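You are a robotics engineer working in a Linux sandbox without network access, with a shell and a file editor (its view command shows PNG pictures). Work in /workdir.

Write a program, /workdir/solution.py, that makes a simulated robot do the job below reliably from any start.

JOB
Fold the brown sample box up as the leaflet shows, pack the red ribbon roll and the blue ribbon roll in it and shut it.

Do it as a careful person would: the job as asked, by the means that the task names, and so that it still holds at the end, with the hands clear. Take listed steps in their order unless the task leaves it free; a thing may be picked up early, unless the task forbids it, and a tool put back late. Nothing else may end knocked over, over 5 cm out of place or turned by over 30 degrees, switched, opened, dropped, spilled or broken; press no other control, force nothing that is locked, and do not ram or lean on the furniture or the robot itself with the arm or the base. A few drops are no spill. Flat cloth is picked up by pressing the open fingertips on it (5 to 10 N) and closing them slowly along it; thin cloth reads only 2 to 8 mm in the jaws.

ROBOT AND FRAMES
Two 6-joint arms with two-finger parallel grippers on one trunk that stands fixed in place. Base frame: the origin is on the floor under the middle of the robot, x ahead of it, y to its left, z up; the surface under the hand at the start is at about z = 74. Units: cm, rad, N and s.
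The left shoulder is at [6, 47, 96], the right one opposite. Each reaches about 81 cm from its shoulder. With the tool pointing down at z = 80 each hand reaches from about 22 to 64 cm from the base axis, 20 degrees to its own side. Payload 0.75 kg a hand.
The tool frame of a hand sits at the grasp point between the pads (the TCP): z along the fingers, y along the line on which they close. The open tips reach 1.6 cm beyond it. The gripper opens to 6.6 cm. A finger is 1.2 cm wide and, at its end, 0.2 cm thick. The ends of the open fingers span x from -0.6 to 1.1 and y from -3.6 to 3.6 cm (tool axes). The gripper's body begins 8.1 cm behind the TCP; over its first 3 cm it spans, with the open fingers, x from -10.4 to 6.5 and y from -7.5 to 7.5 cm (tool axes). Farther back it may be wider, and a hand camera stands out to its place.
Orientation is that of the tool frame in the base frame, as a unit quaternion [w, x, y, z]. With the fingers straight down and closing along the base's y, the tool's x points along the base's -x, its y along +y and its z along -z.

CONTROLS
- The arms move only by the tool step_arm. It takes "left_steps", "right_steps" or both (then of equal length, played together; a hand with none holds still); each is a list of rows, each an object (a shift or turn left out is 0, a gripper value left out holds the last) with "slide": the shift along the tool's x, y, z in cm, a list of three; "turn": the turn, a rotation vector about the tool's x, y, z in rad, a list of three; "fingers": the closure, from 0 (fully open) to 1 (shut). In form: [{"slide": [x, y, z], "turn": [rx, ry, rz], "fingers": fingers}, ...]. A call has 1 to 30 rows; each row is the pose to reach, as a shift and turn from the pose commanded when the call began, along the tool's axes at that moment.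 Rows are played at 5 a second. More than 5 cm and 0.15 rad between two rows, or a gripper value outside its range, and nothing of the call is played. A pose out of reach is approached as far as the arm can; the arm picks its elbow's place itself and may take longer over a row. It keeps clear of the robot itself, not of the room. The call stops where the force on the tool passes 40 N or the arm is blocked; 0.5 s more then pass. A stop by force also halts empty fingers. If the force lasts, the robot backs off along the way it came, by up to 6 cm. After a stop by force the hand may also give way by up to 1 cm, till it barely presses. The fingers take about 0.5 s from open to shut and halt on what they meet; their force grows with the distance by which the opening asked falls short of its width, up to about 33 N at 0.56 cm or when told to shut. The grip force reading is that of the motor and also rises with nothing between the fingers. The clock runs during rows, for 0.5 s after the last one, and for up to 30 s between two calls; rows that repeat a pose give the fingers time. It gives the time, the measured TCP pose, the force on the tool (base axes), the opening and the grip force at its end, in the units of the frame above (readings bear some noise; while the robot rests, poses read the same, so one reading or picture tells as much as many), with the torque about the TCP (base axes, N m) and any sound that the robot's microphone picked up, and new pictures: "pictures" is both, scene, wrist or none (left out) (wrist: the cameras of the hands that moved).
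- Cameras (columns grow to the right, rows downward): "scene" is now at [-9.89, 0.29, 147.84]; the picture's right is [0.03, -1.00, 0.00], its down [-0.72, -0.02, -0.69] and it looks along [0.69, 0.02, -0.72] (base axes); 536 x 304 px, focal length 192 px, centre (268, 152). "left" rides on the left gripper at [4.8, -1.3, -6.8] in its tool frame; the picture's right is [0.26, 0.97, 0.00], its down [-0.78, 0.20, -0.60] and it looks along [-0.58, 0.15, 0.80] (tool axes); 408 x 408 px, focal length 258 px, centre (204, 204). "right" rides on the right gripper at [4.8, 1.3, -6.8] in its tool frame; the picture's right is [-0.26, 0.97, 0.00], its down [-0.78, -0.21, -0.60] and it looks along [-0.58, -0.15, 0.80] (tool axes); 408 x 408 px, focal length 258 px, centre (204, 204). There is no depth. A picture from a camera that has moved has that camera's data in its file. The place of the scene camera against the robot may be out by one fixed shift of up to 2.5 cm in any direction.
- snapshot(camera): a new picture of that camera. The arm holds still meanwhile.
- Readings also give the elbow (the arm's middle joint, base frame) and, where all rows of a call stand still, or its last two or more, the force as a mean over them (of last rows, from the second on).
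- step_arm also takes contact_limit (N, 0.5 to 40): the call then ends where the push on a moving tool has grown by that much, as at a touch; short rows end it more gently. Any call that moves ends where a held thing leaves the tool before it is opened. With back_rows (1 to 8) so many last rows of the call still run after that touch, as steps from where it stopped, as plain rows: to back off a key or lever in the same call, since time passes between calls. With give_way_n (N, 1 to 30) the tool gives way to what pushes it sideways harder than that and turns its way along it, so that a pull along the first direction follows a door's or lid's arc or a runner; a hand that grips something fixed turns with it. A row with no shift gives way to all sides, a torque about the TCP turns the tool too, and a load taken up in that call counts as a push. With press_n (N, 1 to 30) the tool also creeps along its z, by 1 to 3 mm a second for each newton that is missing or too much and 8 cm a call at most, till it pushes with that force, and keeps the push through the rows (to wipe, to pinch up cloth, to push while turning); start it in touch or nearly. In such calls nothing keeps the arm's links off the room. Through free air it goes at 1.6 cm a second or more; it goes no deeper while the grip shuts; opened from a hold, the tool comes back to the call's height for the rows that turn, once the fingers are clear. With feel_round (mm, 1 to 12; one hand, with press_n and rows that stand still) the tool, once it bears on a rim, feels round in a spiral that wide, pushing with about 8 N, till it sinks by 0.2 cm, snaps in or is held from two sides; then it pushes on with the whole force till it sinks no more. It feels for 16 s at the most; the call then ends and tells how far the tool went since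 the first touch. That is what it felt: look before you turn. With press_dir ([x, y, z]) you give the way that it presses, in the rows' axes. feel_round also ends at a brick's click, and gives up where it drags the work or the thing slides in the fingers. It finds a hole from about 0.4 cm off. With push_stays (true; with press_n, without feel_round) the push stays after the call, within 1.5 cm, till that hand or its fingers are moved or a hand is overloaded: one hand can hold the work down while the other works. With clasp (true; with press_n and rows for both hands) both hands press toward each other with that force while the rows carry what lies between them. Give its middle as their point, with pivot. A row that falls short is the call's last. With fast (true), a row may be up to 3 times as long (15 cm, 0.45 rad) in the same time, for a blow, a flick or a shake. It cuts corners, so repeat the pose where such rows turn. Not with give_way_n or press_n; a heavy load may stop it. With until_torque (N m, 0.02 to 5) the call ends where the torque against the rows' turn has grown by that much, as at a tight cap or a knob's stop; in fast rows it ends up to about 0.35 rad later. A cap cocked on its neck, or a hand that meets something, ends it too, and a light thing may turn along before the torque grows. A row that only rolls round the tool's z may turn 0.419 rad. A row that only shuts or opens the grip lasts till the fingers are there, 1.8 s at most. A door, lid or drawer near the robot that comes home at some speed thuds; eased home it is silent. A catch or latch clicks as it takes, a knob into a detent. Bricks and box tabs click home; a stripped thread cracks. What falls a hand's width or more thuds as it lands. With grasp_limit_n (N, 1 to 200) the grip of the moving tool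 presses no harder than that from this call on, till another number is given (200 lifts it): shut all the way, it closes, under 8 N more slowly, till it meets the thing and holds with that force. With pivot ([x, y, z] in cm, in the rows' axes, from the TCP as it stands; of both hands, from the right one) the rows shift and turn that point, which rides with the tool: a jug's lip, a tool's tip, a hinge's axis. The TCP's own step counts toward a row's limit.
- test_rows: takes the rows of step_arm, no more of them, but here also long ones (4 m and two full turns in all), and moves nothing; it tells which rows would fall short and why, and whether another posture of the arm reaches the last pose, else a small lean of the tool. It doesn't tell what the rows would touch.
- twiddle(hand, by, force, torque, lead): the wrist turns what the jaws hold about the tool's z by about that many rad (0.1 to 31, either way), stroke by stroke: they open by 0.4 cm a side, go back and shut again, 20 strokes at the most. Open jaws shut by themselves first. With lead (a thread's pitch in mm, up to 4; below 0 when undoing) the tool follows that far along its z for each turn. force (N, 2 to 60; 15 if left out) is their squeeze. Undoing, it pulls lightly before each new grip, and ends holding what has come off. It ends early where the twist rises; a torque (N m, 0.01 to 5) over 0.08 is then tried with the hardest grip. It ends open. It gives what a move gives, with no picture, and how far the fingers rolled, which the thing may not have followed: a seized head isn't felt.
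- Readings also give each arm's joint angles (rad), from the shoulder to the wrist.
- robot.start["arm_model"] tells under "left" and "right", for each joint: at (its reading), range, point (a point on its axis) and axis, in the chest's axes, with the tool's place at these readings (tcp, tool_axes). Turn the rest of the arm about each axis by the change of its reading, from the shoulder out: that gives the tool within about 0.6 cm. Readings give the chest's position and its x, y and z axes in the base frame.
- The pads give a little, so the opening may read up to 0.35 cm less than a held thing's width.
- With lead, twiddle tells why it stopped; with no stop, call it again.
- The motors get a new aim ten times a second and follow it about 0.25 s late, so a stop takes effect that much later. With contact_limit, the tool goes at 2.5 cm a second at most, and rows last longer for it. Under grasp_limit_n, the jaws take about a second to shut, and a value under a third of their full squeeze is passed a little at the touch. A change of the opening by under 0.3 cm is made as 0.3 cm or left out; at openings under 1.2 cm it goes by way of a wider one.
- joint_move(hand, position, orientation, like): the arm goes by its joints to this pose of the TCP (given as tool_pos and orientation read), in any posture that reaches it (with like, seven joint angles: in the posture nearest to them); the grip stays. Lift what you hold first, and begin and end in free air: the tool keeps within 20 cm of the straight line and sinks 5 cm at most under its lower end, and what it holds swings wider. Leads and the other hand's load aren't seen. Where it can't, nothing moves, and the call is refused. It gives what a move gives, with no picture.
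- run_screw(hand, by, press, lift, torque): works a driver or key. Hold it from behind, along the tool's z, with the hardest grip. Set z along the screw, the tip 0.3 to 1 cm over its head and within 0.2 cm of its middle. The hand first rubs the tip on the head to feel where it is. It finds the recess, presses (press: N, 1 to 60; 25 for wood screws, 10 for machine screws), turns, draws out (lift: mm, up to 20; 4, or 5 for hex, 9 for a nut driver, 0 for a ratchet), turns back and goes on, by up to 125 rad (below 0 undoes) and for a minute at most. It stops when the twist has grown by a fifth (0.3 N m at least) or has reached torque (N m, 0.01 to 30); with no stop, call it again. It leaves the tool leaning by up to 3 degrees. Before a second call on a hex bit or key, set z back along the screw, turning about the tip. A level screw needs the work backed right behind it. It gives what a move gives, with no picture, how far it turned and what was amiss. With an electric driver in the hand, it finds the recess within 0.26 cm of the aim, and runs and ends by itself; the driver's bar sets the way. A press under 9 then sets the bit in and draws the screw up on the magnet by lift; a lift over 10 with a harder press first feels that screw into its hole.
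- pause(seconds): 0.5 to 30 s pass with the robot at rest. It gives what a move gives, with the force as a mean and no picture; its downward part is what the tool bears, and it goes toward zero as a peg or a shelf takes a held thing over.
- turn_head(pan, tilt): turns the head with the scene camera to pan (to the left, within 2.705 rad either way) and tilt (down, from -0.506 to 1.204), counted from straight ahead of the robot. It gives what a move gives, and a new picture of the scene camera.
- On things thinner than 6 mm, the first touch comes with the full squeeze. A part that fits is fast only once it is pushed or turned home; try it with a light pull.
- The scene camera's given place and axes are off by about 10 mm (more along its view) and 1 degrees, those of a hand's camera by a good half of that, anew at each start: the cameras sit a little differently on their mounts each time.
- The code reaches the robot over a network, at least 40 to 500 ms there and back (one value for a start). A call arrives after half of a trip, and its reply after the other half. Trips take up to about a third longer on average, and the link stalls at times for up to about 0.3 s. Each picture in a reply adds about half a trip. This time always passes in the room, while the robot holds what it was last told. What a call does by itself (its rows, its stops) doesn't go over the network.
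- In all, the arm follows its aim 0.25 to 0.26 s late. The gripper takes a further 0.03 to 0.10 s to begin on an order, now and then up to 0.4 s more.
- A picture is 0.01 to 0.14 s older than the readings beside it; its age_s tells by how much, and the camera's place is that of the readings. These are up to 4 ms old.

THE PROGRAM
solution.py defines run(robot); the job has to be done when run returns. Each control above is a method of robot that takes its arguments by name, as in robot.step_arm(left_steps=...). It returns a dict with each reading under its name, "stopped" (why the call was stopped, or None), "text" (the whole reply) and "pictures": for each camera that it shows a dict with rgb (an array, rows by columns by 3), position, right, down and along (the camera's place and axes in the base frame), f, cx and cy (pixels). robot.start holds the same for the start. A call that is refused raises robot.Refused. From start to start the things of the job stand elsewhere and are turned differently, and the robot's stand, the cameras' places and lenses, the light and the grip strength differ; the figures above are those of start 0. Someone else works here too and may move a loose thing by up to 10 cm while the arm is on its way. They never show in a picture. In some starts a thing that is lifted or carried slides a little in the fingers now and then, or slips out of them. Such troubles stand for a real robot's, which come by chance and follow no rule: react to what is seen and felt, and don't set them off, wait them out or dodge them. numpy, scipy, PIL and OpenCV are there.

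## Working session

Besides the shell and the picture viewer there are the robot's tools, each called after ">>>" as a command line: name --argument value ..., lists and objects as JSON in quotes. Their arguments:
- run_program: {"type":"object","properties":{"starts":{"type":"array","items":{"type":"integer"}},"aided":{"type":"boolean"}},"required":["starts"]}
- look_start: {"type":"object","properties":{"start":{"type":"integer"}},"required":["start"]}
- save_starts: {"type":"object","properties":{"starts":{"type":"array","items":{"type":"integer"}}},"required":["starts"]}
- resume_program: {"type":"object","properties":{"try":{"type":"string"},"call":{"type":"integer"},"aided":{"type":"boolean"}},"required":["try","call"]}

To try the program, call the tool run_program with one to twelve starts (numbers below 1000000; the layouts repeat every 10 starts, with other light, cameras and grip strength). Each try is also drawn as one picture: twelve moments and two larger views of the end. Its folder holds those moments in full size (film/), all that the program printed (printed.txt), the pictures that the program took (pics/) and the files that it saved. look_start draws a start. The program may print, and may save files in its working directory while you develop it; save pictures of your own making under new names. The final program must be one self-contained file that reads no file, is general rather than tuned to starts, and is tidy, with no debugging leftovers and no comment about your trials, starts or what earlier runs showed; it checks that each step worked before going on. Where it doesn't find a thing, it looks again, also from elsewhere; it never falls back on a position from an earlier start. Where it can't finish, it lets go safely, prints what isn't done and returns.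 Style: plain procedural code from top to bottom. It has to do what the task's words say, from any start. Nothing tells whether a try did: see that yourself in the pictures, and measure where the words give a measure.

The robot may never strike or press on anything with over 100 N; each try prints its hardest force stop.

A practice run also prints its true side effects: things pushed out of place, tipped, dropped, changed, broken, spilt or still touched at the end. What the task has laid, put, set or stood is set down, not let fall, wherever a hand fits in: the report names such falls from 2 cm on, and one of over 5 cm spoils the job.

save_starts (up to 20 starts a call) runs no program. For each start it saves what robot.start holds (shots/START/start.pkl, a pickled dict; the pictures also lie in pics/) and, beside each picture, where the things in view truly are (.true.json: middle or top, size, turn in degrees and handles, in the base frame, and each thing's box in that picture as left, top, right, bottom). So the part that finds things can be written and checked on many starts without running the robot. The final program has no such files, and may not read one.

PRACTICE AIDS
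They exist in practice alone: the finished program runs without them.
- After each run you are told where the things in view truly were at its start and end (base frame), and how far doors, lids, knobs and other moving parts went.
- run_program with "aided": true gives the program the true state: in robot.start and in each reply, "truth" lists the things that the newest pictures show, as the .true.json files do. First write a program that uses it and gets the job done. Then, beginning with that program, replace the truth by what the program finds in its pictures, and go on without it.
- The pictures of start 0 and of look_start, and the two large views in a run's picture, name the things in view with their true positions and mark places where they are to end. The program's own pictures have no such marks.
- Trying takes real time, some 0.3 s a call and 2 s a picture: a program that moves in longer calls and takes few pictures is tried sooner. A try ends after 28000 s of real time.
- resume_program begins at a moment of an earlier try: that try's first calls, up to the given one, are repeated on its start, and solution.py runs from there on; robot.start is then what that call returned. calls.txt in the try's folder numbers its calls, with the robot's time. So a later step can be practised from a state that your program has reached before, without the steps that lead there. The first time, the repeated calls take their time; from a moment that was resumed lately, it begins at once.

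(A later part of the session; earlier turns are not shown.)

```bash
cd /workdir && cat see.py look.py
```

```text
# ---------------------------------------------------------------- matching the box to pictures
# The box's state is one vector: x, y, turn, then the angle of each crease. The cameras' errors are
# another: turn and shift of the scene camera, then turn, shift and joint offsets for each hand.

HINGES = list(PANELS)[1:]
CAMERAS = {'scene': slice(0, 6), 'left': slice(6, 18), 'right': slice(18, 30)}
ERROR_SPREAD = np.array([.02] * 3 + [2.] * 3 + ([.01] * 3 + [.4] * 3 + [.015] * 3 + [.03, .03, .05]) * 2)
WARM = .22          # log of red over blue, halfway from the table to the card


def make_rim():
    """Points along all edges of the panels: the panel's number, the point, and the ways along and out."""
    rim = []
    for k, (name, panel) in enumerate(PANELS.items()):
        for a, b in zip(panel.outline, np.roll(panel.outline, -1, 0)):
            n = int(np.linalg.norm(b - a) / .9) or 1
            for point in np.linspace(a, b, 2 * n + 1)[1::2]:
                tab = name == 'inner wall' and point[1] < -18.4 and 2.5 < abs(point[0]) < 5.9
                rim.append((k, point - (0, .28 * tab, 0), unit(b - a), np.cross(unit(b - a), UP)))
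    return [np.array(column) for column in zip(*rim)]


RIM_PANEL, RIM_POINT, RIM_ALONG, RIM_OUT = make_rim()
CORNERS = np.array([np.pad(p.outline, ((0, 7 - len(p.outline)), (0, 0)), 'edge') for p in PANELS.values()])
SPANS = np.roll(CORNERS, -1, 1) - CORNERS
FENCES = np.dstack([-SPANS[..., 1], SPANS[..., 0], np.cross(CORNERS, SPANS)[..., 2]])


def box_state():
    return np.r_[S.place, [S.angles[name] for name in HINGES]]


def stacked_frames(state):
    R, p = zip(*panel_frames(state[:3], dict(zip(HINGES, state[3:]))).values())
    return np.array(R), np.array(p)


def eye(view, errors=None):
    """A camera's axes and place, corrected."""
    e = (S.errors if errors is None else errors)[CAMERAS[view.camera]]
    if view.camera == 'scene':
        return view.R @ rot(e[:3]), view.p + e[3:]
    tcp, R = chain(view.camera, view.q + e[6:])[:2]
    return R @ view.R @ rot(e[:3]), tcp + R @ (view.p + e[3:6])


def pixels(view, seen):
    """Where points given in the camera's axes show."""
    return view.centre + view.f * seen[..., :2] / np.maximum(seen[..., 2:], 1)


def project(view, points):
    return pixels(view, (points - view.eye[1]) @ view.eye[0])


def ground(view, uv, height=0.):
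    """The points at this height over the table that show at these pixels."""
    ray = np.insert((uv - view.centre) / view.f, 2, 1, -1) @ view.eye[0].T
    return view.eye[1] + ray * (TABLE + height - view.eye[1][2]) / np.minimum(ray[..., 2:], -.01)


def sample(image, uv):
    uv = uv.astype(np.float32)
    return cv2.remap(image, uv[..., 0], uv[..., 1], cv2.INTER_LINEAR)


def robot_mask(view, shape):
    mask = np.zeros(shape, np.uint8)
    for h in HANDS:
        q = joints(h) + S.arm[h].offset
        points = chain(h, q)[2]
        upper = np.c_[np.linspace(points[2], points[1], 9), np.full(9, 4.)]
        fore = np.c_[np.linspace(points[2], points[3], 9), np.full(9, 3.5)]
        balls = np.vstack([arm_balls(h, q, gap(h)), upper, fore])
        seen = (balls[:, :3] - view.eye[1]) @ view.eye[0]
        for uv, depth, radius in zip(pixels(view, seen), seen[:, 2], balls[:, 3]):
            if depth > radius + 1.5:
                cv2.circle(mask, (int(uv[0]), int(uv[1])), int(view.f * radius / depth), 1, -1)
    return mask > 0


def digest(camera, shot):
    """A picture with the table made grey: where it shows card, where surely none, and its edges."""
    view = SimpleNamespace(camera=camera, f=shot['f'], centre=vec(shot['cx'], shot['cy']) - .5,
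                           R=np.array([shot['right'], shot['down'], shot['along']]).T, p=vec(*shot['position']))
    if camera != 'scene':
        view.q = joints(camera)
        tcp, R = chain(camera, view.q)[:2]
        view.R, view.p = R.T @ view.R, R.T @ (view.p - tcp)
    view.eye = eye(view)
    rgb = cv2.GaussianBlur(shot['rgb'].astype(np.float32), (0, 0), .6) + 4
    grid = np.dstack(np.mgrid[:rgb.shape[0], :rgb.shape[1]][::-1])
    view.hidden = hidden = robot_mask(view, rgb.shape[:2]) | (ground(view, grid, DECK[1] - TABLE)[..., 0] < DECK[0] + 1)
    spots = ground(view, grid)
    grey = rgb[~hidden & (np.hypot(spots[..., 0] - 45, spots[..., 1] / 2) < 24) & (rgb[..., 1] > 85)
               & (rgb[..., 0] < 1.43 * rgb[..., 2])]
    if len(grey) > 500:
        S.white[camera] = np.median(grey, 0)
    view.rgb = rgb = rgb / S.white[camera]
    view.warm = np.log(rgb[..., 0] / rgb[..., 2])
    yellow = np.log(rgb[..., 1] / rgb[..., 2]) - .57 * view.warm
    card = (view.warm > WARM) & (np.abs(yellow) < .06 + .15 * view.warm) & (rgb[..., 0] > .27)
    clear = (np.abs(view.warm) <= WARM) & (rgb[..., 1] > .5)
    view.card = (card * 1. - clear).astype(np.float32) * ~hidden
    view.stray = cv2.dilate(((rgb[..., 0] < .2) | hidden).astype(np.float32), np.ones((5, 5)))
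    shade = np.log(rgb[..., 1])
    gx, gy = (cv2.Sobel(shade, -1, *d, scale=.125) for d in ((1, 0), (0, 1)))
    view.edges = cv2.GaussianBlur(np.dstack([gx * gx, 2 * gx * gy, gy * gy]), (0, 0), .8)
    view.scale = view.f / np.linalg.norm(view.eye[1] - vec(42, 0, TABLE))
    return view


def picture(camera):
    return digest(camera, call('snapshot', camera=camera)['pictures'][camera])


def silhouette(view, frames):
    R, p = frames
    mask = np.zeros(view.card.shape, np.uint8)
    for corners in project(view, CORNERS @ R.transpose(0, 2, 1) + p[:, None]):
        cv2.fillConvexPoly(mask, (16 * corners).astype(np.int32), 1, shift=4)
    return mask


def nearest_hits(rays, R, p):
    """The panel that each ray meets first and at what multiple of the ray; all in the camera's axes."""
    local, origin = rays @ R, -np.einsum('ki,kij->kj', p, R)
    t = (CARD / 2 - origin[:, 2:]) / (local[..., 2] + 1e-9)
    hits = origin[:, None] + t[..., None] * local
    hits[..., 2] = 1
    t[(t < 0) | ((FENCES @ hits.transpose(0, 2, 1)).min(1) < -1e-6)] = np.inf
    return t.argmin(0), t.min(0)


def visible_edges(view, frames):
    """The edge points that should show: against the table, or against card that faces another way."""
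    R, p = view.eye[0].T @ frames[0], (frames[1] - view.eye[1]) @ view.eye[0]
    own = R[RIM_PANEL]
    point, along, out = (np.einsum('nij,nj->ni', own, v) for v in (RIM_POINT, RIM_ALONG, RIM_OUT))
    point += p[RIM_PANEL]
    far = np.linalg.norm(point, axis=1)
    across = np.cross(point, along)
    length = np.linalg.norm(across, axis=1) + 1e-9
    across *= (np.sign((across * out).sum(1)) / length)[:, None]
    face = np.sign((across * own[..., 2]).sum(1)) * CARD / 2
    panel, t = nearest_hits(np.vstack([point + .5 * across, point - .02 * across]), R, p)
    beyond, (depth, before) = panel[:len(point)], (t.reshape(2, -1) - 1) * far
    normal = across[:, :2] / (np.linalg.norm(across[:, :2], axis=1, keepdims=True) + 1e-9)
    outer = np.isinf(depth)
    inner = ~outer & (depth > -.8) & (np.abs((R[beyond, :, 2] * own[..., 2]).sum(1)) < .87)
    shown = (outer | inner) & (before > -.5) & (point[:, 2] > 5)
    face *= outer
    uv = pixels(view, point + face[:, None] * own[..., 2])
    return SimpleNamespace(panel=RIM_PANEL[shown], point=(RIM_POINT + face[:, None] * UP)[shown], uv=uv[shown],
                           normal=normal[shown], outer=outer[shown], length=(length / far)[shown])


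def edge_strength(view, uv, normal):
    x, y = normal[..., 0], normal[..., 1]
    energy = (sample(view.edges, uv) * np.stack([x * x, x * y, y * y], -1)).sum(-1)
    return np.sqrt(np.maximum(energy, 0))


def agreement(views, state):
    """How well a state fits the pictures, in square cm of card."""
    frames, total = stacked_frames(state), 0
    for view in views:
        total += cv2.sumElems(view.card * silhouette(view, frames))[0] / view.scale ** 2
        edges = visible_edges(view, frames)
        if len(edges.uv):
            strength = np.minimum(edge_strength(view, edges.uv[None], edges.normal[None])[0] / .06, 1) - .45
            seen = (sample(view.stray, edges.uv[None])[0] < .5) * np.abs(sample(view.card, edges.uv[None])[0])
            total += (strength * seen * edges.length)[~edges.outer].sum()
    return total


def align(view, state):
    """The shift in the picture at which the box's outline fits best, and how well."""
    mask = silhouette(view, stacked_frames(state))
    x, y, w, h = cv2.boundingRect(mask)
    if w * h == 0:
        return 0, np.zeros(2)
    reach = 50
    field = np.pad(view.card, reach)[y:y + h + 2 * reach, x:x + w + 2 * reach]
    fits = cv2.matchTemplate(field, mask[y:y + h, x:x + w].astype(np.float32), cv2.TM_CCORR)
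    _, best, _, where = cv2.minMaxLoc(fits)
    return best, vec(*where) - reach


def measure_edges(view, frames, reach, shift):
    """For each edge point, the nearest such edge in the picture."""
    edges = visible_edges(view, frames)
    if not len(edges.uv):
        return edges
    steps = np.arange(-reach - 2.5, reach + 2.6, .5)
    uv = edges.uv[:, None] + shift + edges.normal[:, None] * steps[:, None]
    warm, card = sample(view.warm, uv) - WARM, sample(view.card, uv)
    strength = edge_strength(view, uv, edges.normal[:, None])
    before, here, after = strength[:, 4:-6], strength[:, 5:-5], strength[:, 6:-4]
    crossing = (warm[:, 5:-5] > 0) & (warm[:, 6:-4] <= 0) & (card[:, 2:-8] > .5) & (card[:, 10:] < -.5)
    peak = ((here > before) & (here >= after) & (here > np.maximum(.03, .6 * here.max(1, keepdims=True)))
            & (sample(view.stray, uv)[:, 5:-5] < .5) & (card[:, :-10] + card[:, 10:] > .5))
    outer = edges.outer[:, None]
    part = np.where(outer, warm[:, 5:-5] / (warm[:, 5:-5] - warm[:, 6:-4] + 1e-9),
                    (before - after) / 2 / (before - 2 * here + after - 1e-9))
    offsets = np.where(np.where(outer, crossing, peak), steps[5:-5] + .5 * part, np.inf)
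    offset = offsets[np.arange(len(offsets)), np.abs(offsets).argmin(1)]
    found = np.isfinite(offset)
    edges.uv = edges.uv + shift + edges.normal * np.where(found, offset, 0)[:, None]
    return SimpleNamespace(**{key: value[found] for key, value in vars(edges).items()})


def improve(residuals, z):
    """One Gauss-Newton step, and the weight that the data give the result."""
    now = residuals(z)
    slopes = np.array([residuals(z + step) - now for step in 1e-4 * np.eye(len(z))]).T / 1e-4
    return z - np.linalg.lstsq(slopes, now, rcond=None)[0], slopes.T @ slopes


def refine(views, state, spread, reaches, calibrating=False, shifts=None):
    """Least squares on the edges. Returns the state and the median miss in pixels."""
    free, first, old = spread > 0, state, S.errors
    count, z = free.sum(), np.zeros(free.sum() + calibrating * len(old))

    def unpack(z):
        state = first.copy()
        state[free] += z[:count] * spread[free]
        return state, old + z[count:] * ERROR_SPREAD if calibrating else old

    def misses(z):
        state, errors = unpack(z)
        R, p = stacked_frames(state)
        for view, edges in found:
            axes, place = eye(view, errors) if calibrating else view.eye
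            points = np.einsum('nij,nj->ni', R[edges.panel], edges.point) + p[edges.panel]
            yield ((pixels(view, (points - place) @ axes) - edges.uv) * edges.normal).sum(1)

    def residuals(z):
        return np.concatenate([z[:count], S.known @ z[count:] if calibrating else [], weights * np.concatenate(list(misses(z)))])

    for reach in reaches:
        state, S.errors = unpack(z)
        found = []
        for k, view in enumerate(views):
            view.eye = eye(view)
            found.append((view, measure_edges(view, stacked_frames(state), max(2, round(reach * view.scale)),
                                              shifts[k] if shifts else 0)))
        shifts = None
        trust = np.concatenate([np.where(e.outer, 1, .5) * e.length / (.6 + .15 * v.scale) for v, e in found])
        width = np.concatenate([np.full(len(e.uv), .3 + reach * v.scale / 4) for v, e in found])
        for _ in range(3):
            miss = np.concatenate(list(misses(z)))
            weights = trust / np.sqrt(1 + (miss / (width + np.median(np.abs(miss)))) ** 2)
            z, weight = improve(residuals, z)
    state, S.errors = unpack(z)
    for view in views:
        view.eye = eye(view)
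    covariance = np.linalg.inv(weight)
    if calibrating:
        S.known = np.linalg.cholesky(np.linalg.inv(covariance[count:, count:])).T
        for h in HANDS:
            S.arm[h].offset = S.errors[CAMERAS[h]][6:]
    S.debug = [(v.camera, len(m), round(float(np.median(np.abs(m))), 2)) if len(m) else v.camera for v, m in zip(views, misses(z))]
    return state, np.median(np.abs(miss))


def search(view, state, turns):
    """The best place for the box, far and wide, in one picture."""
    best, choice = -np.inf, state
    for turn in turns:
        trial = state.copy()
        trial[2] += np.radians(turn)
        for _ in range(3):
            score, shift = align(view, trial)
            middle = vec(*trial[:2], TABLE)
            trial[:2] = ground(view, project(view, middle) + shift)[:2]
        if score > best:
            best, choice = score, trial
    return choice


# ---------------------------------------------------------------- looking

GAZE = unit(vec(-.13, 0, 1))            # the part of a hand's picture that its fingers leave clear
LOOKOUT = {'left': vec(33, 31, 97), 'right': vec(33, -36, 99)}
PLACE_SPREAD = vec(1, 1, .1)


def travel(h, tip, R):
    """A move through free air, by way of a higher place if the work or the other hand is in between."""
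    other = OTHER[h]
    obstacles = np.vstack([work_balls(), arm_balls(other, joints(other) + S.arm[other].offset, gap(other))])
    start, first, last = tips(h), joints(h) + S.arm[h].offset, solve(h, tip, R)
    if last is None:
        raise GiveUp('a place is out of reach of the %s arm' % h)

    def clearance(qs):
        path = np.vstack([np.linspace(a, b, 9)[1:] for a, b in zip(qs, qs[1:])])[:-1]
        return min(min(ball_gap(b, obstacles), (b[:, 2] - b[:, 3]).min() - TABLE, room_gap(b))
                   for b in (arm_balls(h, q, gap(h)) for q in path))

    routes = [[]]
    for rise in (5, 10, 16):
        for back in (0, 8):
            shift = vec(0, -back * MIRROR[h], rise)
            routes += [[(start[0] + shift, start[1])], [(tip + shift, R)], [(start[0] + shift, start[1]), (tip + shift, R)]]
    best, choice = -np.inf, []
    for route in routes:
        qs = [solve(h, *pose) for pose in route]
        if all(ease(h, q) > 0 for q in qs):
            room = clearance([first, *qs, last])
            if room > best + .3:
                best, choice = room, route
            if best > 2.5:
                break
    for pose in choice + [(tip, R)]:
        goto(h, *pose)


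def gazing(target, tip, right):
    """The hand's orientation that shows the target from this place."""
    return frame(target - tip, right) @ frame(GAZE, vec(0, 1, 0)).T


def park(h):
    """Out of the way, with open fingers and the box in view."""
    tip = LOOKOUT[h]
    R = gazing(at(0, 3 + 4 * MIRROR[h], 2), tip, vec(MIRROR[h], 0, 0))
    if np.linalg.norm(tips(h)[0] - tip) > 3 or np.linalg.norm(rotvec(tips(h)[1].T @ R)) > .15:
        travel(h, tip, R)
    if gap(h) < FULL_GAP - .3:
        nudge(h, gaps=FULL_GAP, hold=1)


def calibration_poses(h, count):
    """Views of the blank in postures as unlike each other as can be."""
    obstacles, poses, postures = work_balls(), [], []
    for target in (at(0, -9), at(0, 6), at(0, 23)):
        for side in (-50, 0, 50):
            for lean, R in leanings(h, target, (0, 20, 40, 55), side=side):
                for distance in (16, 24):
                    pose = target - distance * R @ GAZE, R
                    if pose[0][0] > DECK[0] + 6 and pose[0][2] > TABLE + 11 and comfort(h, [pose], FULL_GAP, obstacles) > 2.5:
                        poses.append(pose)
                        postures.append(solve(h, *pose) * (2, 2, 2, 1, 1.5, .7))
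                        break
    postures = np.array(postures)
    chosen = [np.linalg.norm(postures - postures.mean(0), axis=1).argmin()]
    while len(chosen) < count:
        chosen.append(np.linalg.norm(postures[:, None] - postures[chosen], axis=2).min(1).argmax())
    return [poses[k] for k in sorted(chosen, key=lambda k: postures[k][5])]


def calibrate(count):
    """Find the errors of the cameras and the joints from many views of the box."""
    views = []
    for h in HANDS:
        for pose in calibration_poses(h, count):
            travel(h, *pose)
            call('pause', seconds=.5)
            views.append(picture(h))
        park(h)
        views.append(picture(h))
    views.append(picture('scene'))
    state = box_state()
    shifts = [align(view, state)[1] for view in views]
    spread = np.r_[3 * PLACE_SPREAD, np.where(state[3:] > 3, 5, 0)]
    state, miss = refine(views, state, spread, (1.5, 1.2, .8, .5, .4), True, shifts)
    accept(state)
    return miss


def accept(state):
    S.place, S.angles = state[:3].copy(), dict(zip(HINGES, state[3:]))


def block_of(centre):
    """Points on the two rims of a roll that lies there."""
    ring = [ROLL_WIDTH / 2 * vec(np.cos(a), np.sin(a), 0) for a in np.arange(0, 6.28, .2)]
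    return np.array([vec(*centre, TABLE + z) + p for z in (0, ROLL_HEIGHT) for p in ring])


def hull_middle(points):
    m = cv2.moments(cv2.convexHull(points.astype(np.float32)))
    return vec(m['m10'], m['m01']) / (m['m00'] + 1e-9), m['m00']


def find_roll(view, colour):
    """Where the picture shows that roll, and its size there against that of a roll lying flat."""
    red, green, blue = np.log(view.rgb).transpose(2, 0, 1)
    tint = red - np.maximum(green, blue) - (green - blue).clip(0) if colour == 'red' else blue - np.maximum(red, green)
    mask = (tint > (.27 if colour == 'red' else .14)) & (view.rgb.max(2) > .2)
    count, labels = cv2.connectedComponents(cv2.morphologyEx(mask.astype(np.uint8), cv2.MORPH_CLOSE, np.ones((3, 3))))
    best = None
    for k in np.flatnonzero(np.bincount(labels.ravel())[1:] > 15) + 1:
        blob = np.argwhere(labels == k)[:, None, ::-1] + [(-.4, 0), (.4, 0), (0, -.4), (0, .4)]
        middle, area = hull_middle(blob.reshape(-1, 2))
        centre = seen = ground(view, middle, ROLL_HEIGHT / 2)[:2]
        for _ in range(2):
            model, model_area = hull_middle(project(view, block_of(centre)))
            centre = centre + seen - ground(view, model, ROLL_HEIGHT / 2)[:2]
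        size = area / (model_area + 1e-9)
        if 18 < centre[0] < 80 and abs(centre[1]) < 65 and .3 < size < 1.6:
            if best is None or abs(size - 1) < abs(best[1] - 1):
                best = centre, size
    return best


def chart_table(views):
    """Map how far each spot is from the table's edge, and from things that are no part of the job."""
    x, y = np.mgrid[:CHART[0], :CHART[1]]
    spots = np.dstack([x, y - CHART[1] // 2, np.full(CHART, TABLE)])
    top, drop, busy = np.zeros((3, *CHART), np.uint8)

    def disc(size):
        return cv2.getStructuringElement(cv2.MORPH_ELLIPSE, (size, size))

    for view in views:
        view.eye = eye(view)
        uv, job = project(view, spots), silhouette(view, stacked_frames(box_state()))
        for centre in S.rolls.values():
            cv2.fillConvexPoly(job, cv2.convexHull(project(view, block_of(centre)).astype(np.int32)), 1)
        seen = sample(1 - cv2.dilate(view.hidden.astype(np.float32), disc(7)), uv) > .9
        light = sample(view.rgb[..., 1], uv)
        top |= seen & (light > .5)
        drop |= seen & (light < .4)
        busy |= (seen & (sample(cv2.dilate(job, disc(9)), uv) == 0)
                 & (sample(view.edges[..., 0] + view.edges[..., 2], uv) > .06 ** 2))
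    parts = cv2.connectedComponents(cv2.morphologyEx(top, cv2.MORPH_OPEN, disc(5)))[1]
    table = np.zeros(CHART, np.uint8)
    cv2.fillConvexPoly(table, cv2.convexHull(cv2.findNonZero(np.uint8(parts == mapped(parts, at(0, 0))))), 1)
    S.footing = cv2.distanceTransform(table, cv2.DIST_L2, 5) - cv2.distanceTransform(1 - table, cv2.DIST_L2, 5)
    count, parts, sizes, _ = cv2.connectedComponentsWithStats(
        cv2.morphologyEx(busy & (S.footing > 4), cv2.MORPH_CLOSE, disc(5)))
    free = np.ones(CHART, np.uint8)
    for k in np.flatnonzero(sizes[1:, cv2.CC_STAT_AREA] > 40) + 1:
        cv2.fillConvexPoly(free, cv2.convexHull(cv2.findNonZero(np.uint8(parts == k))), 0)
    S.elbow_room = cv2.distanceTransform(free, cv2.DIST_L2, 5)


def coverage(views, state):
    """How much of the box's outline the pictures fill with card, and leave empty."""
    card = empty = area = 0
    for view in views:
        inside = view.card[silhouette(view, stacked_frames(state)) > 0]
        card, empty, area = np.add((card, empty, area), vec((inside > 0).sum(), (inside < 0).sum(), len(inside)) / view.scale ** 2)
    return card / (area + 1e-9), empty / (card + 1e-9)


def track(views, expected):
    """Fit the box to the pictures, starting from where it was and what should have happened to it."""
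    before = box_state()
    hoped = np.r_[S.place, [expected.get(name, S.angles[name]) for name in HINGES]]
    loose = [k for k, name in enumerate(HINGES, 3) if name not in S.fixed]
    toll = np.where(before == hoped, .12, .04)[3:]

    def merit(state):
        return agreement(views, state) - toll @ np.minimum(np.abs(state - before), np.abs(state - hoped) + 2)[3:]

    def placed(state):
        return refine(views, state, np.r_[PLACE_SPREAD, 0 * state[3:]], (.9, .5))[0]

    def scan(state, keys, step):
        trials = [state]
        for k in keys:
            low = -40 if 'ear' in HINGES[k - 3] else -8 * (state[k] > 8)
            angles = np.arange(low, 126, step)
            if len(keys) > 1:
                angles = angles[angles < max(before[k], hoped[k]) + 35]
            trials = [np.r_[trial[:k], angle, trial[k + 1:]] for trial in trials for angle in angles]
        return max([state] + trials, key=merit)

    seeds = [hoped, before] + [search(views[0], seed, range(-12, 13, 4)) for seed in (hoped, before)]
    state = max((placed(seed) for seed in seeds), key=merit)
    for k in loose:
        parent = PANELS[HINGES[k - 3]].parent
        if hoped[k] != before[k] and parent in expected:
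            state = scan(state, (HINGES.index(parent) + 3, k), 9)
    for _ in range(2):
        first = state
        for k in loose:
            state = scan(state, (k,), 6)
        spread = np.r_[PLACE_SPREAD, [6. * (k in loose) for k in range(3, len(state))]]
        state = refine(views, state, spread, (.7, .45, .3))[0]
        if np.abs(state - first)[3:].max() < 10:
            break
    return state
```

```bash
cd /workdir && cat steps.py front.py
```

```text
# ---------------------------------------------------------------- placing the work within reach

EASY = .8           # a plan with this margin needs no better place


def approach(h, tip, R, opening, height=9., stop=1.):
    """From above down to just over that pose."""
    goto(h, tip + height * UP, R)
    return follow(h, [(tip + stop * UP, R)], 1.5, gaps=opening)


def leanings(h, point, leans, turns=(0, 90, 180, 270), side=0):
    """Orientations that point down, and by these angles away from the shoulder."""
    away = about(UP, side) @ unit((point - S.arm[h].shoulder) * (1, 1, 0))
    for lean in leans:
        for turn in turns:
            yield lean, about(np.cross(away, UP), lean) @ frame(-UP, about(UP, turn) @ away)


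def haul(h, shift, press):
    """Drag the pinned card along."""
    goal = tips(h)[0] + shift
    for _ in range(4):
        left = (goal - tips(h)[0]) * (1, 1, 0)
        far = np.linalg.norm(left)
        if far < .8:
            break
        slide(h, left * (1 + .5 / far), press, int(far / .9) + 2, hold=1)


def drag(shift):
    obstacles, choices = work_balls(), []
    for h in HANDS:
        for point in (at(0, 0, CARD), at(0, -3, CARD), at(0, 3, CARD), at(0, 20, CARD)):
            if point @ way(0, 1) < at(0, 8) @ way(0, 1) or S.angles['back wall'] + S.angles['lid'] < 5:
                for lean, R in leanings(h, point, (0, 15, 30)):
                    score = min(comfort(h, [(point, R)], 0, obstacles), 1.5,
                                comfort(h, [(point + shift, R)], 0, obstacles + (*shift, 0)))
                    choices.append((score - lean / 60 - np.linalg.norm(point - at(0, 0)) / 60, h, point, R))
    score, h, point, R = max(choices, key=lambda c: c[0])
    print('drag', shift, h, '%.1f' % score)
    park(OTHER[h])
    approach(h, point, R, 0)
    bear_down(h, 8)
    before = tips(h)[0]
    haul(h, shift, 8)
    S.place[:2] += (tips(h)[0] - before)[:2]
    lift(h, 9)
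    return h


def arrange(planner, *arguments):
    """A plan for the next piece of work; the box is dragged first if it lies awkwardly."""
    plan = planner(*arguments)
    if plan.score >= EASY:
        return plan
    place, best, shift = S.place.copy(), plan.score + .25, None
    grid = [vec(x, y, 0) for x in np.arange(-15, 16, 2.5) for y in np.arange(-15, 16, 2.5)]
    for step in sorted(grid, key=np.linalg.norm)[1:]:
        cost = np.linalg.norm(step) / 40
        if 1.5 - cost <= best:
            break
        if has_room(place, step):
            S.place = place + step
            score = planner(*arguments).score - cost
            if score > best:
                best, shift = score, step
    S.place = place
    if shift is not None:
        look(drag(shift))
        plan = planner(*arguments)
    return plan


def best_of(choices):
    return max(choices, key=lambda c: c.score, default=SimpleNamespace(score=-9, info=()))


# ---------------------------------------------------------------- raising a panel with one hand
# One fingertip pins the card inside the crease, the other takes the panel's edge, and the hand
# rolls about the first. Card springs back by a good third, so it takes several strokes.

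PIN = 23            # N
ROLL = 36           # degrees


def rest_angle(bent):
    return max(0., .64 * (bent - 10))


def astride(pin, R, out, axis, roll, opening):
    """The hand's pose with one fingertip on the pin point."""
    turn = about(axis, roll)
    return pin + turn @ out * opening / 2, turn @ R


def plan_stroke(name):
    crease, out, axis = crease_of(name)
    width, angle = PANELS[name].width, S.angles[name]
    if name == 'inner wall':
        crease, out, axis = crease_of('wall top')
        width, angle = width + .6, angle + S.angles['wall top']
    flat = angle < 4
    reach = width * np.cos(np.radians(angle)) + CARD / 2 * np.sin(np.radians(angle))
    room = .55 if flat else .7
    inside = min(FULL_GAP - room - reach, 1.5 if flat else width + .7)
    span = min(FULL_GAP, inside + max(reach, .5) + room)
    obstacles, choices = work_balls([name]), []
    for h in HANDS:
        for lean in range(-30, 31, 10):
            for along in (0,) if name == 'inner wall' else (-2, 0, 2):
                for flip in (1, -1):
                    R = about(out, lean) @ frame(-UP, flip * out)
                    pin = crease + along * axis - inside * out + CARD / 2 * UP
                    poses = (astride(pin - drift * out, R, out, axis, roll, g) for roll, g, drift in
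                             ((-5, span, -.5), (0, span, 1.5), (ROLL / 2, span - 1, 2), (ROLL + 2, 3, 3), (ROLL, 3, 0)))
                    score = min(comfort(h, poses, 4, obstacles), 1.5) - (lean / 40) ** 2 - abs(along) / 20
                    choices.append(SimpleNamespace(score=score, h=h, R=R, pin=pin, info=(lean, along, flip)))
    plan = best_of(choices)
    vars(plan).update(out=out, axis=axis, width=width, flat=flat, inside=inside, span=span)
    return plan


def stroke(name, furthest):
    plan = arrange(plan_stroke, name)
    h, R, out, axis, span, inside, flat = plan.h, plan.R, plan.out, plan.axis, plan.span, plan.inside, plan.flat
    arm = S.arm[h]
    print('stroke', name, '%.1f' % plan.score, h, plan.info, 'a %.1f' % inside)

    def finger(side, pose=None):
        tip, turned = pose or arm.pose
        return tip + side * turned @ R.T @ out * gap(h) / 2

    def rolled(pose):
        return np.degrees(np.arcsin((pose[1] @ R.T @ out)[2] / np.cross(axis, out)[2]))

    def moment():
        return S.now[h + '_moment'] @ axis

    def trace(path, press, hold=0):
        """Keep the pinning fingertip still through these rolls and openings."""
        point, lead = finger(-1), rolled(arm.pose) - rolled(tips(h))
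        poses = [astride(point, R, out, axis, roll + lead, g) for roll, g in path]
        return nudge(h, poses, press, [g for _, g in path], hold)

    park(OTHER[h])
    approach(h, *astride(plan.pin, R, out, axis, -5 if flat else 1, span), span)
    bear_down(h, PIN)
    if flat:
        first = moment()
        for _ in range(10):
            nudge(h, swing(h, finger(1), axis, .6, 1), PIN, hold=1)
            if moment() < first - .04 * PIN:
                break
    landed = finger(-1, tips(h))
    slide(h, -(.4 if flat else 1.4) * out, PIN, gaps=.62 * inside, hold=3, grasp_limit_n=13)
    start = finger(-1, tips(h))
    for _ in range(7):
        slide(h, -.8 * out, PIN, 3, hold=1)
        if (start - finger(-1, tips(h))) @ out > .3:
            break
    for _ in range(5):
        step = min(13, ROLL - rolled(tips(h)))
        if step < 2 or flat and gap(h) < plan.width - 1.5:
            break
        nudge(h, drifting(swing(h, finger(-1), axis, step, 1.5 if flat else 2.5), -.045 * step * out), PIN)
    back = []
    if furthest > 140 and inside > plan.width - .9:
        radius = inside * np.sin(np.radians(ROLL))
        for angle in np.radians(np.linspace(90 + ROLL, furthest, 9)[1:]):
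            across = inside + radius * np.cos(angle) + CARD / 2 * np.sin(angle)
            rise = radius * np.sin(angle) - CARD / 2 * np.cos(angle) - CARD / 2
            back.insert(0, (np.degrees(np.arctan2(rise, across)), np.hypot(rise, across)))
        trace(back[::-1], PIN + 4, 10)
        brief(h, 'LW RW FL', 'scene')
        back = back[1::2]
    else:
        nudge(h, press=PIN, hold=10)
    print('   t%.0f g%.2f' % (rolled(tips(h)), gap(h)))
    slide(h, 1.5 * out, 7, hold=1)
    trace(back + list(np.linspace(back[-1] if back else (rolled(tips(h)), gap(h)), (3, span), 17)[1:]), 7)
    haul(h, out * ((landed - finger(-1, tips(h))) @ out), 7)
    lift(h, 9)
    return h


# ---------------------------------------------------------------- sliding the box by a standing side

def plan_carry(goal):
    start, obstacles, choices = S.place.copy(), work_balls(), []
    turn = (goal[2] - start[2] + np.pi) % (2 * np.pi) - np.pi
    for h in HANDS:
        for side in SIDES:
            for y in (-3, 3):
                for lean in (-30, -15, 0, 15, 30):
                    for flip in (1, -1):
                        tip, R = at(7.9 * side, y, 2.3), about(way(1, 0), lean) @ frame(-UP, way(flip, 0))
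                        poses = [(rz(k * turn) @ (tip - at(0, 0)) + at(0, 0) + k * (goal - start) * (1, 1, 0),
                                  rz(k * turn) @ R) for k in np.linspace(0, 1, 4)]
                        score = min(comfort(h, poses[:1], 4, obstacles), comfort(h, poses, 4, obstacles[-1:]), 1.5)
                        choices.append(SimpleNamespace(score=score - (lean / 60) ** 2, h=h, poses=poses))
    return best_of(choices)


def carry(goal):
    plan = plan_carry(goal)
    h = plan.h
    print('carry', h, '%.1f' % plan.score)
    park(OTHER[h])
    approach(h, *plan.poses[0], 4, stop=0)
    nudge(h, gaps=0, hold=4, grasp_limit_n=20)
    follow(h, plan.poses[1:], .8, 3, hold=1)
    nudge(h, gaps=3, hold=2)
    S.place = goal.copy()
    follow(h, [(plan.poses[-1][0] + 9 * UP, plan.poses[-1][1])], 1.5)
    return h


# ---------------------------------------------------------------- work with one hand holding the floor down

def finger_points(sides):
    """The edges of the fingers on these sides (+1, -1) of the tool's y, from the middle of the pad's end."""
    return np.array([(x, y * (.21 + .43 * d), -d) for d in np.arange(0, 6.1, .5)
                     for x in (-.49 - .36 * d, .49 + .22 * d) for y in (0, *sides)])


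def girth(R, normal, along, extent, sides=(1, -1)):
    """How far the fingers stand out from their tip towards a panel that reaches so far along them."""
    points = finger_points(sides) @ R.T
    return (points[points @ along <= extent] @ normal).max()


def spot(name, angle, x, y):
    """A point of a panel, given on the flat blank, and the panel's axes at that angle."""
    R, p = panel_frames(S.place, {**S.angles, name: angle})[name]
    return p + R @ vec(x, y, CARD / 2), R


def plan_hold(h, end):
    """Shut fingers on the floor, leaning away from the end of the box that is worked on."""
    obstacles, choices = work_balls(), []
    for point in (at(x, -4.5 * end, CARD) for x in (-.5, .5)):
        for side in (-40, 0, 40):
            for lean, R in leanings(h, point, (20, 32, 44), side=side):
                score = min(comfort(h, [(point, R)], 0, obstacles), 1.5)
                if score > 0:
                    balls = arm_balls(h, solve(h, point, R), 0)
                    into = ((balls[:, :3] - at(0, 0)) @ way(0, end) + balls[:, 3]).max()
                    choices.append(SimpleNamespace(score=score - max(into + 3, 0) / 12 - lean / 400, ease=score, h=h,
                                                   point=point, R=R, balls=balls, info=(lean, side, round(into, 1))))
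    return best_of(choices)


def hold_down(hold):
    approach(hold.h, hold.point, hold.R, 0)
    bear_down(hold.h, PIN)
    nudge(hold.h, press=PIN, hold=2, push_stays=True)


def let_up(h):
    home = unit((S.arm[h].shoulder - tips(h)[0]) * (1, 1, 0))
    slide(h, -.05 * (PIN - 6) * home, 6, 3, hold=1)
    lift(h, 9)


def strive(h, tip, R, opening=0., tries=1, most=4., **options):
    """Move against a resistance: the aim is led on by as much as the soft arm stays behind.
    Returns how far short the fingertips end."""
    arm = S.arm[h]
    for _ in range(tries):
        part = between(arm.pose, [(tip + arm.lead, R)], .6, 4)
        gaps = np.linspace(arm.gap, opening, len(part) + 1)[1:]
        if not play(h, [command(h, *pose) for pose in part], gaps, 0, **options):
            return np.inf
        short = tip - tips(h)[0]
        arm.lead = arm.lead + short - np.clip(short, -.25, .25)
        arm.lead *= most / max(most, np.linalg.norm(arm.lead))
        if np.linalg.norm(short) < .5:
            break
    return np.linalg.norm(short)


def push_along(plan, back, most, names=''):
    """Come down at the first pose, go through the others, ease off to one of them and rise."""
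    h = plan.h
    approach(h, *plan.poses[0], plan.gaps[0], stop=0)
    for k in range(1, len(plan.poses)):
        if strive(h, *plan.poses[k], plan.gaps[k], 3 if k == len(plan.poses) - 1 else 1, most) > 1.8:
            print('blocked', k)
            break
        if S.verbose: brief(h, names, 'scene')
    brief(h, names, 'scene')
    for k in range(k - 1, back - 1, -1) if k > back else range(k - 1, -1, -1):
        follow(h, [plan.poses[k]], .8, gaps=plan.gaps[k])
    follow(h, [(plan.poses[k][0] + 9 * UP, plan.poses[k][1])], 1.5)


def plan_ear(hold, side, end):
    """One pad pushes the ear round, low down: pushed high up, the side would tip in and ground it."""
    name = SIDES[side] + (' back ear' if end > 0 else ' front ear')
    h, obstacles, choices = OTHER[hold.h], work_balls(), []
    angles = np.linspace(S.angles[name], 156, 9)
    spots = [spot(name, angle, 8.9 * side, 12.2 * end) for angle in angles]
    for lean in (15, 25, 35):
        for first, last in ((14, -22), (14, -8), (6, -22), (6, -8), (0, -15)):
            for flip in (1, -1):
                poses, gaps, high = [], [], 0
                for k, (point, panel) in enumerate(spots):
                    tilt = np.interp(angles[k], (30, 130), (first, last))
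                    R = about(way(-end, 0), lean) @ about(way(0, side), tilt) @ frame(-UP, way(side * flip, 0))
                    normal, along = panel[:, 2], side * panel[:, 0]
                    off = girth(R, normal, along, 3.5, [flip])
                    high = max(high, (off - girth(R, normal, along, .8, [flip])) * (1 if angles[k] < 60 else .4))
                    opening = np.interp(angles[k], (75, 115), (3, 0))
                    finger = point - normal * (off + CARD / 2 + 1.2 * (k == 0))
                    finger[2] = max(finger[2], TABLE + 1.1)
                    poses.append((finger - flip * R[:, 1] * opening / 2, R))
                    gaps.append(opening)
                score = min(comfort(h, poses[::2], 2, obstacles, hold.balls), 1.5) - high - lean / 400
                choices.append(SimpleNamespace(score=score, h=h, poses=poses, gaps=gaps, info=(lean, first, last, flip, round(high, 1))))
    return best_of(choices)


def plan_side(hold, side, end, furthest):
    """Push a side in, or out if it stands steeper than that."""
    name = SIDES[side] + ' side'
    h, obstacles, choices = OTHER[hold.h], work_balls(), []
    first = S.angles[name]
    spots = [spot(name, angle, 11.2 * side, 3.5 * end)
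             for angle in np.linspace(first, furthest, int(abs(furthest - first) / 14) + 2)]
    for lean in (10, 25, 40):
        for tilt in (-30, -15, 0, 15, 30):
            for flip in (1, -1):
                R, poses = about(way(-end, 0), lean) @ about(way(0, 1), tilt) @ frame(-UP, way(0, flip)), []
                for k, (point, panel) in enumerate(spots):
                    normal = np.sign(furthest - first) * panel[:, 2]
                    off = girth(R, normal, side * panel[:, 0], 1.4) + CARD / 2 + 1.4 * (k == 0)
                    poses.append((point - off * normal, R))
                score = min(comfort(h, poses[::2], 0, obstacles, hold.balls), 1.5) - (tilt / 80) ** 2 - lean / 200
                choices.append(SimpleNamespace(score=score, h=h, poses=poses, gaps=[0] * len(poses), info=(lean, tilt, flip)))
    return best_of(choices)


# Front wall, wall top and inner wall as they go over, with the hand's lean and opening.
ROLL_OVER = [(80, 0, 52, -45, 6), (90, 5, 60, -42, 6.5), (90, 15, 80, -36, 6.5), (90, 35, 90, -28, 5.6),
             (90, 55, 95, -18, 4), (90, 70, 98, -8, 2.2), (90, 85, 95, 0, 1.2)]
FRONT = 'front wall', 'wall top', 'inner wall'


def plan_front(hold):
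    """One finger pushes the inner wall up, over and down; the other comes down outside the front wall."""
    h, now = OTHER[hold.h], (*(S.angles[name] for name in FRONT), -45, 0)
    path, points = [now, now, np.add(now, ROLL_OVER[0]) / 2] + ROLL_OVER, []
    for k, state in enumerate(path):
        R, p = panel_frames(S.place, {**S.angles, **dict(zip(FRONT, state))})['inner wall']
        points.append(p + R @ vec(0, -16.4 if k < 3 else -16.9, -2.5 if k == 0 else -.2))
    obstacles, choices = work_balls(FRONT), []
    inward, axis = way(0, 1), way(-1, 0)
    for flip in (1, -1):
        rolls, seats = [], []
        for tilt in range(-20, 31, 10):
            R = about(inward, tilt) @ frame(-UP, flip * inward)
            poses = [astride(point, R, -inward, axis, *state[3:]) for point, state in zip(points, path)]
            score = min(comfort(h, poses, 2, obstacles, hold.balls), 1.5) - (tilt / 90) ** 2
            rolls.append(SimpleNamespace(score=score, h=h, poses=poses, gaps=[p[4] for p in path], info=(tilt, flip)))
        for x, tilt in ((3, 28), (3, 18), (-3, -12), (-3, -22)):
            pose = at(x, -7.75, 2.3), about(inward, tilt) @ frame(-UP, flip * inward)
            score = comfort(h, [pose], 1.5, obstacles)
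            if score > 0:
                seat = plan_seat(hold.h, arm_balls(h, solve(h, *pose), 1.5))
                seat.score, seat.clasp, seat.info = min(score, seat.score), pose, (x, tilt, *seat.info)
                seats.append(seat)
        plan = best_of(rolls)
        plan.seat = best_of(seats)
        plan.info = (*plan.info, round(plan.score, 1), round(plan.seat.score, 1), plan.seat.info)
        plan.score = min(plan.score, plan.seat.score)
        choices.append(plan)
    if S.verbose: print(*[c.info for c in choices])
    return best_of(choices)


def plan_seat(h, other):
    """Shut fingers laid across the top of the front wall from inside the box."""
    obstacles, choices = work_balls(FRONT), []
    for x in (-4, -2.5, 2.5, 4):
        for swing_by in (-30, -15, 0, 15, 30):
            for lean in (62, 67):
                for turn in (0, 180):
                    R = about(UP, swing_by) @ about(way(-1, 0), lean) @ frame(-UP, about(UP, turn) @ way(0, 1))
                    under = finger_points((1, -1)) @ R.T
                    under = under[np.abs(under @ way(0, 1) - 1.5) < .5]
                    tip = at(x, -7.6, 5.6) - 1.5 * way(0, 1) - under[:, 2].min() * UP
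                    score = min(comfort(h, [(tip, R), (tip + 4 * UP, R)], 0, obstacles, other), 1.5)
                    choices.append(SimpleNamespace(score=score - abs(swing_by) / 100 - abs(lean - 67) / 30,
                                                   h=h, tip=tip, R=R, info=(x, swing_by, lean, turn)))
    return best_of(choices)


def plan_end(end):
    choices = []
    for h in HANDS:
        hold = plan_hold(h, end)
        if hold.score > -9:
            parts = [plan_ear(hold, side, end) for side in SIDES] + [plan_side(hold, side, end, 149 if end > 0 else 92) for side in SIDES] + ([plan_front(hold)] if end < 0 else [])
            choices.append(SimpleNamespace(score=min(hold.ease, *(p.score for p in parts)), hold=hold, parts=parts))
    return best_of(choices)


def plan_break(hold):
    """Take the inner wall by its faces and lift the front wall by it."""
    h, obstacles, choices = OTHER[hold.h], work_balls(FRONT), []
    first = S.angles['front wall']
    states = [(first, 0, max(48 - first, S.angles['inner wall'])), (max(first, 20), 0, 36), (max(first, 42), 0, 22),
              (65, 0, 10), (86, 0, -4), (48, 0, 38)]
    for tilt in range(-20, 31, 10):
        for flip in (1, -1):
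            poses = []
            for state in states:
                R, p = panel_frames(S.place, {**S.angles, **dict(zip(FRONT, state))})['inner wall']
                poses.append((p + R @ vec(0, -16.3, CARD / 2), about(way(0, 1), tilt) @ frame(R[:, 1], flip * R[:, 2])))
            score = min(comfort(h, poses, 3, obstacles, hold.balls), 1.5) - (tilt / 60) ** 2
            choices.append(SimpleNamespace(score=score, h=h, poses=poses, info=(tilt, flip)))
    return best_of(choices)


def break_front(plan):
    h, (tip, R) = plan.h, plan.poses[0]
    goto(h, tip - 8 * R[:, 2] + 2 * UP, R)
    follow(h, [(tip - 4 * R[:, 2], R), (tip, R)], 1.2, gaps=4.5)
    nudge(h, gaps=0, hold=4, grasp_limit_n=200)
    for pose in plan.poses[1:-1]:
        strive(h, *pose, 0, 2, 2.5)
        brief(h, 'FW WT IW LS RS', 'scene')
    tip, R = plan.poses[-1]
    follow(h, [(tip, R)], 1)
    nudge(h, gaps=4, hold=2)
    follow(h, [(tip - 4 * R[:, 2], R), (tip - 8 * R[:, 2] + 2 * UP, R)], 1.5)


def roll_over(work):
    h = work.h
    approach(h, *work.poses[0], 0, stop=0)
    for k in range(1, len(work.poses)):
        strive(h, *work.poses[k], work.gaps[k], 2, 2, grasp_limit_n=200)
    brief(h, 'FW WT IW LS RS', 'scene')
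    follow(h, [work.seat.clasp], 1, 4, 1.7)
    strive(h, *work.seat.clasp, 1.7, 3, 2)


def press_ridge(h, tip, R):
    strive(h, tip + .9 * UP, R, 0, 2, 1.5)
    for force in (5, 12, 19, 26, 26):
        slide(h, (tip - tips(h)[0]) * (1.3, 1.3, 0) + .25 * way(0, 1) * (force > 5), force, 3, hold=2 + 3 * (force == 5))
    brief(h, 'FW WT IW LS RS', 'scene', OTHER[h])


def ease_off(h, tip, R):
    slide(h, -.5 * way(0, 1), 5, 3, hold=2)
    lift(h, 1.2)


def latch(seat):
    """The wall top is creased with the jaws loose, the tabs are brought over their slots, then pressed home."""
    h, jaws, N = seat.h, OTHER[seat.h], 'FW WT IW LS RS'
    tip, R = seat.tip, seat.R
    goto(h, tip + 6 * UP, R)
    press_ridge(h, tip, R)
    ease_off(h, tip, R)
    nudge(jaws, gaps=0, hold=4, grasp_limit_n=200)
    nudge(jaws, gaps=0, hold=3, grasp_limit_n=5)
    brief(jaws, N, 'scene', h)
    tip = tip + way(0, 1) * ((tips(jaws)[0] - at(0, -7.8)) @ way(0, 1))
    press_ridge(h, tip, R)
    nudge(jaws, gaps=3, hold=2)
    slide(h, (tip - tips(h)[0]) * (1.3, 1.3, 0) + .25 * way(0, 1), 26, 3, hold=6)
    brief(jaws, N, 'scene', h)
    ease_off(h, tip, R)
    follow(h, [(tip + 7 * UP, R)])
    brief(jaws, N, 'scene', h)
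    follow(jaws, [(seat.clasp[0] - 9 * seat.clasp[1][:, 2], seat.clasp[1])], 1.5)
```

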